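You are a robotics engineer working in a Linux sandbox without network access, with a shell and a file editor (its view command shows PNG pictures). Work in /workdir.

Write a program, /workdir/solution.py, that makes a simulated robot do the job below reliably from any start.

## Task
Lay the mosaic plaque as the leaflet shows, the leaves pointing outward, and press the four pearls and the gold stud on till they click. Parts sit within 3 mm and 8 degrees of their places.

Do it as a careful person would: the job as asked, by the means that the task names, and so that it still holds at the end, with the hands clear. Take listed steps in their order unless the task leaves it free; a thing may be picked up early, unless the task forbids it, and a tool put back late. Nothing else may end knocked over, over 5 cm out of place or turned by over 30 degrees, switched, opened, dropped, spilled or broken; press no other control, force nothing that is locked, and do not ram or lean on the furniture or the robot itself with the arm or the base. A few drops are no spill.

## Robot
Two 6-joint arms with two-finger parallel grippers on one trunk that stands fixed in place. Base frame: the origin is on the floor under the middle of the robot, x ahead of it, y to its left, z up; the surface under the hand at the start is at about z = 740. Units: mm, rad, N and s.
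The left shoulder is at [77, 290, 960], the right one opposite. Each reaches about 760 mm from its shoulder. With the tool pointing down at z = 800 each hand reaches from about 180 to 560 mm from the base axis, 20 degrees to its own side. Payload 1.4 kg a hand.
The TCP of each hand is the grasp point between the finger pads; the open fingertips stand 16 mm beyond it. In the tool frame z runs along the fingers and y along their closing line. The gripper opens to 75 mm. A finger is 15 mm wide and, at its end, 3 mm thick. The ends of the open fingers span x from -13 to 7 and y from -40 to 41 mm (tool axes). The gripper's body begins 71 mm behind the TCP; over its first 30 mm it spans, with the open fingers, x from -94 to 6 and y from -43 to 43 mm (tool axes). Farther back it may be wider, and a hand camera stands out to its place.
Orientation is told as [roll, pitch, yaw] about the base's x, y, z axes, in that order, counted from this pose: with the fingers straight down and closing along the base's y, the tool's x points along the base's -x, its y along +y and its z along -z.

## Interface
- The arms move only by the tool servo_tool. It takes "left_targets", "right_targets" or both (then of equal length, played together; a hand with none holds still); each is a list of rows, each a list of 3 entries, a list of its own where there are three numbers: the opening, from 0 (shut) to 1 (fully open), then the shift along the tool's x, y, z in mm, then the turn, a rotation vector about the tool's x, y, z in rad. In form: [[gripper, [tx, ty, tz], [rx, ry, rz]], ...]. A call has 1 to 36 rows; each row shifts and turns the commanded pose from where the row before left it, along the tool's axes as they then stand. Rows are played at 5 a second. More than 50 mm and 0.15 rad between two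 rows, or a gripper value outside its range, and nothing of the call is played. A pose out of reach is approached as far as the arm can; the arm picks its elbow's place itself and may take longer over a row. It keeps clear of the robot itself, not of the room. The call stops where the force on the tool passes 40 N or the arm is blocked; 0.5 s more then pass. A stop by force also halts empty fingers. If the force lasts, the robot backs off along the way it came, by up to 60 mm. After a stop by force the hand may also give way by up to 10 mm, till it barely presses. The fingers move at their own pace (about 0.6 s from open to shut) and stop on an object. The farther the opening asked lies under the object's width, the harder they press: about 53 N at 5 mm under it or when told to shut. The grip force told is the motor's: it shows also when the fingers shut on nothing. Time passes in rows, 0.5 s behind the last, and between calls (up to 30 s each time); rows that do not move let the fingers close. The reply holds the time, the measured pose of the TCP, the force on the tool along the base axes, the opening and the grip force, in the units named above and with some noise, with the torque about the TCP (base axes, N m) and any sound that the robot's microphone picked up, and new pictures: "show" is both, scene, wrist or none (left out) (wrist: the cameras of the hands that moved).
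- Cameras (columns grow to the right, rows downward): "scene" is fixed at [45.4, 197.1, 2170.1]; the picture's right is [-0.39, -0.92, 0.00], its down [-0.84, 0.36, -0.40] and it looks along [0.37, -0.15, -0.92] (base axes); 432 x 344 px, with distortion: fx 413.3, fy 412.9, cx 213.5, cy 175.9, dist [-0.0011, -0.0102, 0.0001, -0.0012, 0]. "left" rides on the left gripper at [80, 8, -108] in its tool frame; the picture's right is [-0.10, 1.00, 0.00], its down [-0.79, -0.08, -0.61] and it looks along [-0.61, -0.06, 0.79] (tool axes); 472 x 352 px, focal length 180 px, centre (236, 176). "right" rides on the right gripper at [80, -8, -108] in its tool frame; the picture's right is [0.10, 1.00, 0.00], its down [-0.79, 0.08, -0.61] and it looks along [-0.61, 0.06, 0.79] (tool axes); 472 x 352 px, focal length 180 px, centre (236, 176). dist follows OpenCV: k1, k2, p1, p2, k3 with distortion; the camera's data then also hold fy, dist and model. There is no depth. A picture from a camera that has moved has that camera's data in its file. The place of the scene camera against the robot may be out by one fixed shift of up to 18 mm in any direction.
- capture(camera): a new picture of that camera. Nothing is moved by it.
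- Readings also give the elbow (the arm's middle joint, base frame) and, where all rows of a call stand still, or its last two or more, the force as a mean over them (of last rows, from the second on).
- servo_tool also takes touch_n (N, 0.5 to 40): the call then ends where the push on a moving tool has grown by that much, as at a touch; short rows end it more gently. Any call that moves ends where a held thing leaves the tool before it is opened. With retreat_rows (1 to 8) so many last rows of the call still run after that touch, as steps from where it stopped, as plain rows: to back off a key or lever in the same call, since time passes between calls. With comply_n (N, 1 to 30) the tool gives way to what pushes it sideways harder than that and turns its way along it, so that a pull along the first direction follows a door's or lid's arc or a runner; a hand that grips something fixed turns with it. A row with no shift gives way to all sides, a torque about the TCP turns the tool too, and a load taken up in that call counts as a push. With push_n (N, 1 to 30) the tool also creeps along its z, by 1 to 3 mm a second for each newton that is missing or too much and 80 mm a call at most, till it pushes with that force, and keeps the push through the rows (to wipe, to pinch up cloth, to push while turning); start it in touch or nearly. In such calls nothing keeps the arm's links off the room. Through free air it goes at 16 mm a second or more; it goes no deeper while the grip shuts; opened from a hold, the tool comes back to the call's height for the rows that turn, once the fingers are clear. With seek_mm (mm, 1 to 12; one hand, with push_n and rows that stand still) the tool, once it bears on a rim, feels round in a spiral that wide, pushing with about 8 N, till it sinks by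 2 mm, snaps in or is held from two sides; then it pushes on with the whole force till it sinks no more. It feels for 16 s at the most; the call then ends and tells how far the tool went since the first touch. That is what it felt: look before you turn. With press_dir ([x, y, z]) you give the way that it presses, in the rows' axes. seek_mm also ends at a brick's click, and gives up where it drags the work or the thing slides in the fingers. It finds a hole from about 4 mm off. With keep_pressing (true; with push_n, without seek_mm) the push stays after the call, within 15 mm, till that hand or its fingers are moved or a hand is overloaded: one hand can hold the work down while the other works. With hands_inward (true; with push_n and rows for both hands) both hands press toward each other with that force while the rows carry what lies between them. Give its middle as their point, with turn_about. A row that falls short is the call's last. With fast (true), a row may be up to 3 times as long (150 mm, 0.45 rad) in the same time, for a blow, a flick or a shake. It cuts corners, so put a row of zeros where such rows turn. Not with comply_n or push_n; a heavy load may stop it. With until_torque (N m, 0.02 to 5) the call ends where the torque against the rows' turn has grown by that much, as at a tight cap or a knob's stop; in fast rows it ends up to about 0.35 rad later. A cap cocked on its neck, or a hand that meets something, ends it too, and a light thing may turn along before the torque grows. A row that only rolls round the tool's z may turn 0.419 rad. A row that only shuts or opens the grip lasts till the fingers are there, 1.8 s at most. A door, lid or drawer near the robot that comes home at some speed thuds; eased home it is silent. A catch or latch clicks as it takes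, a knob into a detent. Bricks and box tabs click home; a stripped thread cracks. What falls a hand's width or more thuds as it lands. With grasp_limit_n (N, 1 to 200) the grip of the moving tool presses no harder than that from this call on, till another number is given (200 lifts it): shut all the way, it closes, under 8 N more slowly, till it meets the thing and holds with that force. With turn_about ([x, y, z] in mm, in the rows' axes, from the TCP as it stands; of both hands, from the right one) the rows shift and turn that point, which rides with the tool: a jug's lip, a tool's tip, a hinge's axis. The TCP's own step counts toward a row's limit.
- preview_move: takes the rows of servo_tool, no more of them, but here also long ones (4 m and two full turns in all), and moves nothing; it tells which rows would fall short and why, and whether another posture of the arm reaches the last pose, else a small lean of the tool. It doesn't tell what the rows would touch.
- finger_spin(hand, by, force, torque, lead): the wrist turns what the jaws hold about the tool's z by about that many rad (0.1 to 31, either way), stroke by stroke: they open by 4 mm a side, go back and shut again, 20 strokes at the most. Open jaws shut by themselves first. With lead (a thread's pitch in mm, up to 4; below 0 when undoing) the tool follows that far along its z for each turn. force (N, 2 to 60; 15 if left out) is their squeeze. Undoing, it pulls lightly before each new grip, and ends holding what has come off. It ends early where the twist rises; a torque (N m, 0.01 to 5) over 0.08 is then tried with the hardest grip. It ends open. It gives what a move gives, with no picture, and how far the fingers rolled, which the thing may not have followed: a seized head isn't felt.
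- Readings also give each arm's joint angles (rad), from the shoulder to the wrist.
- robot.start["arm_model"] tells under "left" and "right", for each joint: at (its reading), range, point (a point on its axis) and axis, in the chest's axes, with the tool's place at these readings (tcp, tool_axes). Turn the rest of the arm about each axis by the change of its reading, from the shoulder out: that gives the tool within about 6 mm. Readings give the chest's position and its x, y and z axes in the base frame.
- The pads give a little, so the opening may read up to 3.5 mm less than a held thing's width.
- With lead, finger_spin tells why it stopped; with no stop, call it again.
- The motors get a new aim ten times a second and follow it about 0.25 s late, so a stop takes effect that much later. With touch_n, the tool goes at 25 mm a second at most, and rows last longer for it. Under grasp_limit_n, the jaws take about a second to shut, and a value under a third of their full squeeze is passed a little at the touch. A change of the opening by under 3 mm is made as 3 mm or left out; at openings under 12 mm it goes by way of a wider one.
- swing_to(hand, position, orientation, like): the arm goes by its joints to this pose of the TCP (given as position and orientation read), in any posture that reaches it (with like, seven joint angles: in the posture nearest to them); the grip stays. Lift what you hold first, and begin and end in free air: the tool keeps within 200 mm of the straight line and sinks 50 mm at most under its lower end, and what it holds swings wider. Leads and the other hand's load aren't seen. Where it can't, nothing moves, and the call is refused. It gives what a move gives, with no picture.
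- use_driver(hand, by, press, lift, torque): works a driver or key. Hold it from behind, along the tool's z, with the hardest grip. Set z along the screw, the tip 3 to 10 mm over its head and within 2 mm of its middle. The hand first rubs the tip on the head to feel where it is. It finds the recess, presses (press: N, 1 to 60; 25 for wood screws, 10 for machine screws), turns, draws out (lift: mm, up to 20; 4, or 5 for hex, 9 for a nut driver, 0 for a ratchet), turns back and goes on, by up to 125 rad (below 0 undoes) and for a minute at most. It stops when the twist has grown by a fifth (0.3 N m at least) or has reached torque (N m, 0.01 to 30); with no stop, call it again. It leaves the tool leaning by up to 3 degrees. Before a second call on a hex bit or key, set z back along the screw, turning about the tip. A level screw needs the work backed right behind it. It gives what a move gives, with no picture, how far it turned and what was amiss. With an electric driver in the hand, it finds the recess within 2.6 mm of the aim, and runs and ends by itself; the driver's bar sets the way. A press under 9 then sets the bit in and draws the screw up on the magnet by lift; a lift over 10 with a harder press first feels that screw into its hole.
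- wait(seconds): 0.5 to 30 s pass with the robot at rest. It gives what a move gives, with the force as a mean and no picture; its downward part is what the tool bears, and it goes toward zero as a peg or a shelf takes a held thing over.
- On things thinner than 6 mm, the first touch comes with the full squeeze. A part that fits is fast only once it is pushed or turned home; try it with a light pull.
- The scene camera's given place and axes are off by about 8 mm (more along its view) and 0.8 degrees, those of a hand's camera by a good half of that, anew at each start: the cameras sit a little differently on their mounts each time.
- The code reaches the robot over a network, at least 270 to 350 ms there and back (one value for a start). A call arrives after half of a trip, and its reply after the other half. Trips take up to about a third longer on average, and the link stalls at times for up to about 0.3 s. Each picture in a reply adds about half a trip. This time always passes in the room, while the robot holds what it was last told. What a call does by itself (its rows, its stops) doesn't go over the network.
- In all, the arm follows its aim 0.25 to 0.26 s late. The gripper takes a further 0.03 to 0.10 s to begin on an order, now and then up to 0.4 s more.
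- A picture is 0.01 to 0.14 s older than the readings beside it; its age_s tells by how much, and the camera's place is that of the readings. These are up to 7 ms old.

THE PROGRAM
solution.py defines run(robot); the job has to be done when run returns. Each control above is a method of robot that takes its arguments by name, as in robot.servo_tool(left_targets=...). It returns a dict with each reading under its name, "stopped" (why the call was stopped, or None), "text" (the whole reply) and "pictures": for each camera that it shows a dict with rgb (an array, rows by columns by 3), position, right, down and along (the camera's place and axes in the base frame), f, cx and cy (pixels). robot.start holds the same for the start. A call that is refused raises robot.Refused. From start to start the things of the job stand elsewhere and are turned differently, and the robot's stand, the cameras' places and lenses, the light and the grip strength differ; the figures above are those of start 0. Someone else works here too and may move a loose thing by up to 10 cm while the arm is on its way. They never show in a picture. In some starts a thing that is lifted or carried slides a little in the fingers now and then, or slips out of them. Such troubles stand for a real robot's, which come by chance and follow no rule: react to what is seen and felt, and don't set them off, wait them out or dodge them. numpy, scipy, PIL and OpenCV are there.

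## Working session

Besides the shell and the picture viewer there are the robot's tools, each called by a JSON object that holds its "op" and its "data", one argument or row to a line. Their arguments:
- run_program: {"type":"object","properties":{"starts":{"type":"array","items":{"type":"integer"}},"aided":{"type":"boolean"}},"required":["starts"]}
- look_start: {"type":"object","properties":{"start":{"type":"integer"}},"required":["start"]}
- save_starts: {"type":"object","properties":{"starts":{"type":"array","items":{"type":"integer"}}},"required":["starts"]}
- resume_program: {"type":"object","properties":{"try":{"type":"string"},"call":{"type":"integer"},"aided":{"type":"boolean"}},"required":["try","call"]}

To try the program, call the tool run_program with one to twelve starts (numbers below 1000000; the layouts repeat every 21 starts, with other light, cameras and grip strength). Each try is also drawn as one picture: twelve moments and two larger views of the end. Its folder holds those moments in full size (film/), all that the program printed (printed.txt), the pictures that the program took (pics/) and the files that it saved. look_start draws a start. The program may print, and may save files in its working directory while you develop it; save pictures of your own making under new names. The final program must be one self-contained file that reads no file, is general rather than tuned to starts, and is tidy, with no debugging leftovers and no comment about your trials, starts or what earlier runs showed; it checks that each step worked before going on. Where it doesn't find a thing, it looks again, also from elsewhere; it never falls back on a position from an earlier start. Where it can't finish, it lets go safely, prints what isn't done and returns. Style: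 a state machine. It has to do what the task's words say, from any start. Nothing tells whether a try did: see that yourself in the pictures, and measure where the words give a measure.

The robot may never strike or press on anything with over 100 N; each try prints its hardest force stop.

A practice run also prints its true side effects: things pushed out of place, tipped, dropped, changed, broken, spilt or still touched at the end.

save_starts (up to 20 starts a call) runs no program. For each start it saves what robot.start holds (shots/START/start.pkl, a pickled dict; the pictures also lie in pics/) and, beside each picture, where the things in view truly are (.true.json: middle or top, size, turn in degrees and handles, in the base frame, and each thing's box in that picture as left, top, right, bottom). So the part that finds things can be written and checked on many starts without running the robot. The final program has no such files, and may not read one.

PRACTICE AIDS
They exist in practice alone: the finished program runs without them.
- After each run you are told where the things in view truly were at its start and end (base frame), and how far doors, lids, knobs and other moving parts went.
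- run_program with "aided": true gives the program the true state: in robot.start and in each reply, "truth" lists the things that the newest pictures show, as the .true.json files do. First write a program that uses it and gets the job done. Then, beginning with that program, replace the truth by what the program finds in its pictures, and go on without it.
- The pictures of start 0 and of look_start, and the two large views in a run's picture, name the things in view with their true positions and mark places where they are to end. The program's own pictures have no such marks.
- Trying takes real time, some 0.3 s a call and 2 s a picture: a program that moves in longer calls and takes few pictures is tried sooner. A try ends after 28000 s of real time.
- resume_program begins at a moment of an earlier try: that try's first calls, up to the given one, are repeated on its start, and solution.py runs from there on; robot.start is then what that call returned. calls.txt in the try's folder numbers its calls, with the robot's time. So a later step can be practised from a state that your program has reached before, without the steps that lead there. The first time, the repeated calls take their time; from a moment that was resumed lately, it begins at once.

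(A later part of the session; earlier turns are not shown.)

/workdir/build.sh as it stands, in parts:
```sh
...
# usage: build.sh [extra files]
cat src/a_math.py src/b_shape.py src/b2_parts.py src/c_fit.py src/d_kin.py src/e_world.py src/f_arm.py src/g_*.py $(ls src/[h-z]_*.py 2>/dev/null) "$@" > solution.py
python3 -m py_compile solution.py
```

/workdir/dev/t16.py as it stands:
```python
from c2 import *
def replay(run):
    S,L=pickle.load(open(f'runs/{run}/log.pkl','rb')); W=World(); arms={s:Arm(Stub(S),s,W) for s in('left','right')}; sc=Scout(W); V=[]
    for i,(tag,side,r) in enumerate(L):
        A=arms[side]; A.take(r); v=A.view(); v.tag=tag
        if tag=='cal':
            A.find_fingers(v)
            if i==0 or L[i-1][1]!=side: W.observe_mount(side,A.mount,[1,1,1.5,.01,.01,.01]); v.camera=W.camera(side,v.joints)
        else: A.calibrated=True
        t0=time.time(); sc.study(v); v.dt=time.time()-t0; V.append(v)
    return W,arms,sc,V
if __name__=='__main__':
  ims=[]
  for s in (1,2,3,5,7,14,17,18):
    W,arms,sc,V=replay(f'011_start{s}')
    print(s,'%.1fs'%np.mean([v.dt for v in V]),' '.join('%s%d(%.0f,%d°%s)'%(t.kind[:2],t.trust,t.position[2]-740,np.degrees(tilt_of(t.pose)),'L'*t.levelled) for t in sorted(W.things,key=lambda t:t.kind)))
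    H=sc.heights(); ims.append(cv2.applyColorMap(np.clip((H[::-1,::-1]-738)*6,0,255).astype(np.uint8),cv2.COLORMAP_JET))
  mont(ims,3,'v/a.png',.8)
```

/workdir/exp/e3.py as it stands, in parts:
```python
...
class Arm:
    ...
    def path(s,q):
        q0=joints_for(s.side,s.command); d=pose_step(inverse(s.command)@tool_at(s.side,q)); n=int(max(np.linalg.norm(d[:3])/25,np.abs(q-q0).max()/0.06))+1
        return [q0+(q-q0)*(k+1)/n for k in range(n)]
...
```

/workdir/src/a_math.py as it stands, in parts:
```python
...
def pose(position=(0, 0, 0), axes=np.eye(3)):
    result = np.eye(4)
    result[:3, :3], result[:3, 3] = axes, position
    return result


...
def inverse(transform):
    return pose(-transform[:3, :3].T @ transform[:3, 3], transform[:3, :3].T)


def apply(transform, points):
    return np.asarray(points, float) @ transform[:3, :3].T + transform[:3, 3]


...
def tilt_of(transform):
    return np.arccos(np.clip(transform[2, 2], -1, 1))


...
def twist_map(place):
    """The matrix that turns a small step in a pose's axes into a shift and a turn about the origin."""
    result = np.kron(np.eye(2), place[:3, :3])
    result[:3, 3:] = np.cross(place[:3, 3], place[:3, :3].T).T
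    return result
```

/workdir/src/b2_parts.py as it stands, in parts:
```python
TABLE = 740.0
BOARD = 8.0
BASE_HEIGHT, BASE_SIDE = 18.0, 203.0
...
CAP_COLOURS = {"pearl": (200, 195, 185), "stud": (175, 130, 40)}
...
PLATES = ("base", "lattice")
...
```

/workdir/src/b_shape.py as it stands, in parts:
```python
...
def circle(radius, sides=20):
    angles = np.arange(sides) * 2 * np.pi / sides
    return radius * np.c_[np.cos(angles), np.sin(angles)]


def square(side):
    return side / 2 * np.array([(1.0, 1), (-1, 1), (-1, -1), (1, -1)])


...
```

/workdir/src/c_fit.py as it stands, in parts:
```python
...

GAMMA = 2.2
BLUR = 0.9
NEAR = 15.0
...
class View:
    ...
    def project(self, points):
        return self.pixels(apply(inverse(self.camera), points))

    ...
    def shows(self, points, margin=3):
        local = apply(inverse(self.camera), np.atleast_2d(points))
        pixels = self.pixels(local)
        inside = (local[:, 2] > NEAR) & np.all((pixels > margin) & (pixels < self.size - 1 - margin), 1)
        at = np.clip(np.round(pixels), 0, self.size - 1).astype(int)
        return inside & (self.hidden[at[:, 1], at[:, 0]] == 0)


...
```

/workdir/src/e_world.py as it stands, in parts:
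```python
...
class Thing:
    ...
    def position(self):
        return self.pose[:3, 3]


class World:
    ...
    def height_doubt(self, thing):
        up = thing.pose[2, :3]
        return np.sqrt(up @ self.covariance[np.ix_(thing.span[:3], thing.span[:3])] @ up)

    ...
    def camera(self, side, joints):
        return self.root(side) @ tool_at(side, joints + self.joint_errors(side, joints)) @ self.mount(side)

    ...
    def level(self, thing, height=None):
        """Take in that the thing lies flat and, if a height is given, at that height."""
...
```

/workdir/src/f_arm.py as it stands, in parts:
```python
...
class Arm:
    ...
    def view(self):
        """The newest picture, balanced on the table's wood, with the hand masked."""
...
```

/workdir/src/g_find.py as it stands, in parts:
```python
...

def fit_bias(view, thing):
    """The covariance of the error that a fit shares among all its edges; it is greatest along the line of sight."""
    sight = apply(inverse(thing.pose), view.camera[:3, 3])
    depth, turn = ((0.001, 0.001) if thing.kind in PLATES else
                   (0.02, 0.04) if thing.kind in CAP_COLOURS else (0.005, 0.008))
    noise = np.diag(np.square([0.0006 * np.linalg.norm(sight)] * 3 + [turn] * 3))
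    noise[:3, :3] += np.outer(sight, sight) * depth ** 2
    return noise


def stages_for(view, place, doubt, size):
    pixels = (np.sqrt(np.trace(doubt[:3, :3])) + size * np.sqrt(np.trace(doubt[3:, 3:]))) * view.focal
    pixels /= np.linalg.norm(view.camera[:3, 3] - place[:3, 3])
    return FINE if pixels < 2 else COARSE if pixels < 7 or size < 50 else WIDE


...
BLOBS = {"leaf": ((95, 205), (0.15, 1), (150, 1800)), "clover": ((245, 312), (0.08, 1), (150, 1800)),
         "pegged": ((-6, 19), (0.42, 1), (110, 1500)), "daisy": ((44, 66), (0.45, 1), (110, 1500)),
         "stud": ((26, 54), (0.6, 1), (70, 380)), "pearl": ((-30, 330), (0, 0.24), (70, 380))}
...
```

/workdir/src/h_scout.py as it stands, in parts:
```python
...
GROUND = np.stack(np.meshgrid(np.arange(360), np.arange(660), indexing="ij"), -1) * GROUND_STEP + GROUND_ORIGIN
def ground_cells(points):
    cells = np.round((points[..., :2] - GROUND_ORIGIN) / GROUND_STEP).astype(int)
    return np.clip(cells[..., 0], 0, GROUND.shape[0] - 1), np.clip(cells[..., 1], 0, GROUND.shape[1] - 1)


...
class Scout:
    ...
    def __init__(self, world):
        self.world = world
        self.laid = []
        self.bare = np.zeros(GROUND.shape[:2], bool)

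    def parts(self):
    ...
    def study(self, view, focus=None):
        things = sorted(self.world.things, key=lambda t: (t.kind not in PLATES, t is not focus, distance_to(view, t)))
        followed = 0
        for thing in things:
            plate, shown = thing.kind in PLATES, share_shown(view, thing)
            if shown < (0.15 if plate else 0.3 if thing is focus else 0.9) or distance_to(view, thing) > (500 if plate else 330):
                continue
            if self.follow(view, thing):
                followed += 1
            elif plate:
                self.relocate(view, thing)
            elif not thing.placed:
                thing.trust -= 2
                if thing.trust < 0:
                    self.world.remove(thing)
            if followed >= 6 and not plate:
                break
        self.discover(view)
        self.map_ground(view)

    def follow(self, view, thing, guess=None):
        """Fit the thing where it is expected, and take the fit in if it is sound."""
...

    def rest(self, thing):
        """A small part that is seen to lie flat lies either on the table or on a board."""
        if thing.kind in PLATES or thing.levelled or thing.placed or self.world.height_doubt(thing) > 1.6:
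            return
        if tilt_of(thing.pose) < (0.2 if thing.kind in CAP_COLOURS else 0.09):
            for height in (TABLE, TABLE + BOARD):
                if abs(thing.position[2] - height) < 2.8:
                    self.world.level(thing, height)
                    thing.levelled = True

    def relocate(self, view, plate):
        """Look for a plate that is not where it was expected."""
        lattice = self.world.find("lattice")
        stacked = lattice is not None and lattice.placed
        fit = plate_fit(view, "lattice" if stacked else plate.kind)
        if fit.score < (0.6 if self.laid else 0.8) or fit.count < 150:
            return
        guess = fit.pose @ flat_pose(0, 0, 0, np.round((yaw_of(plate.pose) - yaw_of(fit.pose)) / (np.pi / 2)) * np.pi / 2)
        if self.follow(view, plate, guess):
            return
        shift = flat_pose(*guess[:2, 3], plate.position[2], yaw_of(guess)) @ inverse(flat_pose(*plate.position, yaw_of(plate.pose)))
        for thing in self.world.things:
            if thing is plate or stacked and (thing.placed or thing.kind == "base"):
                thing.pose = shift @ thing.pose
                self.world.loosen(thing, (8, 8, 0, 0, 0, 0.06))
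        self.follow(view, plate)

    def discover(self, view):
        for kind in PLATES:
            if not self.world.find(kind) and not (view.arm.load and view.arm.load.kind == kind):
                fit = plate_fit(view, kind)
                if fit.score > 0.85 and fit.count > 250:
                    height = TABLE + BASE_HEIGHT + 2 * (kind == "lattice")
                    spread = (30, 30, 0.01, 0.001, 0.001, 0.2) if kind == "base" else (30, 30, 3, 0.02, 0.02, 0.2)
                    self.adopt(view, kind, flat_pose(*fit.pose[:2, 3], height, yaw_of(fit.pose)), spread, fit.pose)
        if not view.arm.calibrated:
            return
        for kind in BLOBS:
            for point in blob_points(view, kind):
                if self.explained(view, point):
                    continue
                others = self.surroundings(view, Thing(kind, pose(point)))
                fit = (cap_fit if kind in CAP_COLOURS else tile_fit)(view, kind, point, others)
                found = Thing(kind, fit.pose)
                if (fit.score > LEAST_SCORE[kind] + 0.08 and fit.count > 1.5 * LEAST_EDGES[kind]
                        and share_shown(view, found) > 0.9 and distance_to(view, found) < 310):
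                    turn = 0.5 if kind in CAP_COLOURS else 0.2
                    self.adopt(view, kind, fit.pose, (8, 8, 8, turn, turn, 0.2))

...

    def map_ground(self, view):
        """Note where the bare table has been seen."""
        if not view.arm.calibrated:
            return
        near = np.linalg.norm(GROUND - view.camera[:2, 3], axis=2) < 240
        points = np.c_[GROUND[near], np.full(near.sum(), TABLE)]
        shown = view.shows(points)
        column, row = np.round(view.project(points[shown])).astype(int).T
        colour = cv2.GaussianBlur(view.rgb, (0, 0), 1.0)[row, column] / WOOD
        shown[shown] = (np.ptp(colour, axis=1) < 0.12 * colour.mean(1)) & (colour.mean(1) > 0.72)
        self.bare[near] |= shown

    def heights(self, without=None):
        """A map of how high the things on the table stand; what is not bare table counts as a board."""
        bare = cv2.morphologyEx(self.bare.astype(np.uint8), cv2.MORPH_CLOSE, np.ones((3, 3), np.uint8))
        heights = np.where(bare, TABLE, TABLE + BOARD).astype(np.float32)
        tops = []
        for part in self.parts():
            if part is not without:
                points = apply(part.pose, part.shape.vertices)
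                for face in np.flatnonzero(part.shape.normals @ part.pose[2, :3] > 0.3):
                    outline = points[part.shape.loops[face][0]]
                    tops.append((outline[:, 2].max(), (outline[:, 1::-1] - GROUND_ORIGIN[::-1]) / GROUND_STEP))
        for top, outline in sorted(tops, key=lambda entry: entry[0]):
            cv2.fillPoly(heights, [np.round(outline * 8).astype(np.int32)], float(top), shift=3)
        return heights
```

View /workdir/v/a.png

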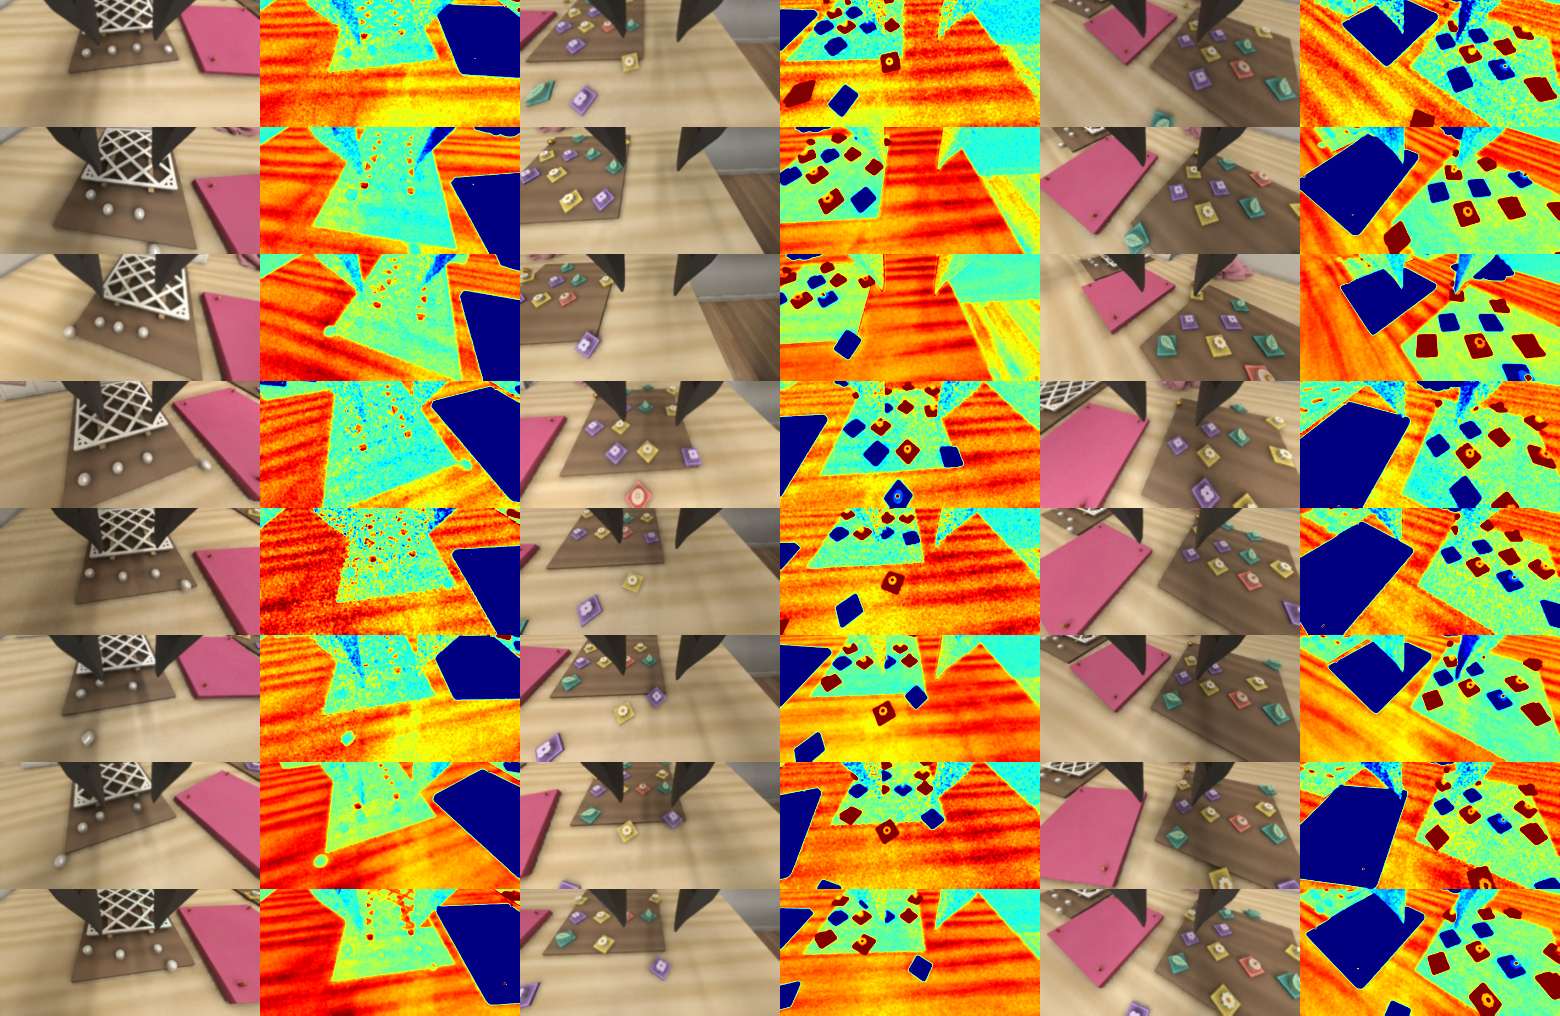

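```bash
cd /workdir && cat > dev/ed.py <<'EOF'
def sub(f,a,b,n=1):
    f=f if '/' in f else '/workdir/src/'+f
    s=open(f).read(); assert a in s,(f,a[:80]); open(f,'w').write(s.replace(a,b,n))
def between(f,a,b,new):
    f=f if '/' in f else '/workdir/src/'+f
    s=open(f).read(); i=s.index(a); j=s.index(b,i+1) if b else len(s); open(f,'w').write(s[:i]+new+s[j:])
EOF
python3 - <<'EOF'
import sys; sys.path.insert(0,'dev')
from ed import *
sub('c_fit.py','GAMMA = 2.2\nBLUR = 0.9','GAMMA = 1.5\nBLUR = 0.8')
between('g_find.py','def fit_bias','def stages_for','''def fit_bias(view, thing):
    """The covariance of the error that a fit shares among all its edges; it is greatest along the line of sight."""
    sight = apply(inverse(thing.pose), view.camera[:3, 3]) - thing.shape.middle
    distance = np.linalg.norm(sight)
    blur = 0.25 * distance / view.focal / (BASE_SIDE if thing.kind in PLATES else 14 if thing.kind in CAP_COLOURS else 40)
    noise = np.diag(np.square([0.0006 * distance] * 3 + [blur * (4 if thing.kind in CAP_COLOURS else 1.3)] * 3))
    noise[:3, :3] += np.outer(sight, sight) * blur ** 2
    about = twist_map(pose(thing.shape.middle))
    return about @ noise @ about.T


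''')
sub('h_scout.py','''        self.bare = np.zeros(GROUND.shape[:2], bool)
''','''        self.woodness = np.zeros(GROUND.shape[:2], np.float32)
''')
between('h_scout.py','    def rest(self','    def relocate','''    def rest(self, thing):
        """A small part that lies flat lies either on the table or on a board."""
        cap = thing.kind in CAP_COLOURS
        if thing.kind in PLATES or thing.levelled or thing.placed or tilt_of(thing.pose) > (0.2 if cap else 0.09):
            return
        around = self.woodness[ground_cells(thing.position[:2] + circle(thing.shape.radius + 4, 40))]
        board = np.mean(around[around != 0] < 0) if np.count_nonzero(around) > 15 else 0.4
        doubt = self.world.height_doubt(thing)
        for height, evident in ((TABLE, board < 0.08), (TABLE + BOARD, board > 0.65)):
            off = abs(thing.position[2] - height)
            if off < 2 + 2 * doubt and evident and thing.trust > 1 or doubt < 1.2 and off < 2.5:
                self.world.level(thing, height)
                thing.levelled = True
                return

''')
between('h_scout.py','    def map_ground','        tops = []','''    def map_ground(self, view):
        """Count for each spot how often it showed the table's wood rather than a board."""
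        near = np.linalg.norm(GROUND - view.camera[:2, 3], axis=2) < 260
        points = np.c_[GROUND[near], np.full(near.sum(), TABLE + 2)]
        shown = view.shows(points)
        column, row = np.round(view.project(points[shown])).astype(int).T
        red, green, blue = cv2.GaussianBlur(view.rgb, (0, 0), 1.2)[row, column].T + 1
        yellowness = np.log(green ** 2 / (red * blue))
        brown = (red > 1.25 * blue) & (red < 1.85 * blue) & (yellowness > -0.03) & (yellowness < 0.25)
        votes = np.zeros(len(points), np.float32)
        votes[shown] = brown * np.sign(yellowness - 0.08)
        self.woodness[near] = np.clip(self.woodness[near] + votes, -3, 3)

    def heights(self, without=None):
        """A map of how high the things on the table stand; what is not known as bare table counts as a board."""
        bare = cv2.medianBlur((self.woodness > 0).astype(np.uint8), 5)
        heights = np.where(bare, TABLE, TABLE + BOARD).astype(np.float32)
''')
sub('h_scout.py','''        for kind in BLOBS:
''','''        self.map_ground(view)
        for kind in BLOBS:
''')
sub('h_scout.py','''        self.discover(view)
        self.map_ground(view)
''','''        self.discover(view)
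''')
EOF
python3 dev/t16.py
```

```text
1 0.4s ba3(18,0°) cl3(8,0°L) cl2(8,0°L) cl3(8,0°L) cl1(-1,0°) da3(8,0°L) da2(8,0°L) da3(8,0°L) da1(9,18°) la3(20,0°) le1(8,1°) le3(8,0°L) le2(-0,0°L) le2(8,0°L) pe2(8,0°L) pe3(8,0°L) pe3(7,0°L) pe3(7,0°L) pe3(8,0°L) st1(9,24°)
2 0.4s ba3(18,0°) cl3(8,0°L) cl2(8,0°L) cl2(8,0°L) da1(8,1°) da2(8,0°L) da2(8,0°L) da1(10,1°) la3(20,0°) le3(8,0°L) le3(8,0°L) le2(6,18°) le1(7,1°) pe3(8,0°L) pe3(8,0°L) pe3(8,0°L) pe2(-2,17°) pe2(8,0°L) st1(-1,86°) st3(-3,48°)
3 0.3s ba3(18,0°) cl3(8,0°L) cl3(8,0°L) cl1(-1,1°) cl1(5,16°) da2(8,0°L) da2(8,0°L) da1(6,2°) la3(20,0°) le2(8,0°L) le3(8,0°L) le1(8,0°) pe3(8,11°) pe3(8,0°L) pe3(11,20°) pe3(8,0°L) pe1(6,1°) st2(8,87°)
5 0.4s ba3(18,0°) cl2(8,0°L) cl3(8,0°L) cl2(8,0°L) cl1(6,1°) da2(8,0°L) da1(8,1°) da2(8,0°L) la3(20,0°) le3(5,15°) le3(8,0°L) le3(8,0°L) pe3(8,0°L) pe2(6,12°) pe2(11,17°) pe1(22,45°) st0(18,108°)
7 0.4s ba3(18,0°) cl3(8,0°L) cl3(8,0°L) cl1(5,2°) cl1(-2,0°) da3(8,0°L) da3(8,0°L) da1(-0,0°) da2(8,0°L) la3(20,0°) le2(8,0°L) le2(8,0°L) le1(-2,0°) le2(8,0°L) pe3(8,0°L) pe3(8,0°L) pe2(8,0°L) pe3(8,0°L) pe2(8,0°L) st1(3,104°)
14 0.5s ba3(18,0°) cl3(8,0°L) cl3(8,0°L) cl1(4,14°) da3(8,0°L) da3(8,0°L) da1(0,0°) da2(8,0°L) la3(20,0°) le3(8,0°L) le3(8,0°L) le2(8,0°L) le1(6,1°) pe3(8,0°L) pe3(8,0°L) pe2(8,0°L) pe2(8,0°L) st1(33,46°)
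17 0.4s ba3(18,0°) cl3(8,0°L) cl3(8,0°L) cl1(6,0°) da3(8,0°L) da2(8,0°L) da1(5,15°) da2(8,0°L) la3(20,0°) le3(8,0°L) le3(8,0°L) le2(8,0°L) le1(8,0°) pe3(8,0°L) pe3(8,0°L) pe3(8,0°L) pe2(1,13°) pe2(8,0°L)
18 0.5s ba3(18,0°) cl3(8,0°L) cl3(8,0°L) cl1(-3,0°) cl1(-1,0°) da3(8,0°L) da3(8,0°L) da3(8,0°L) da2(8,0°L) la3(20,0°) le3(8,0°L) le3(8,0°L) le1(10,1°) pe3(8,0°L) pe3(8,0°L) pe2(8,0°L) pe1(-15,27°) pe2(3,81°) pe2(8,0°L) st1(-4,33°)
```

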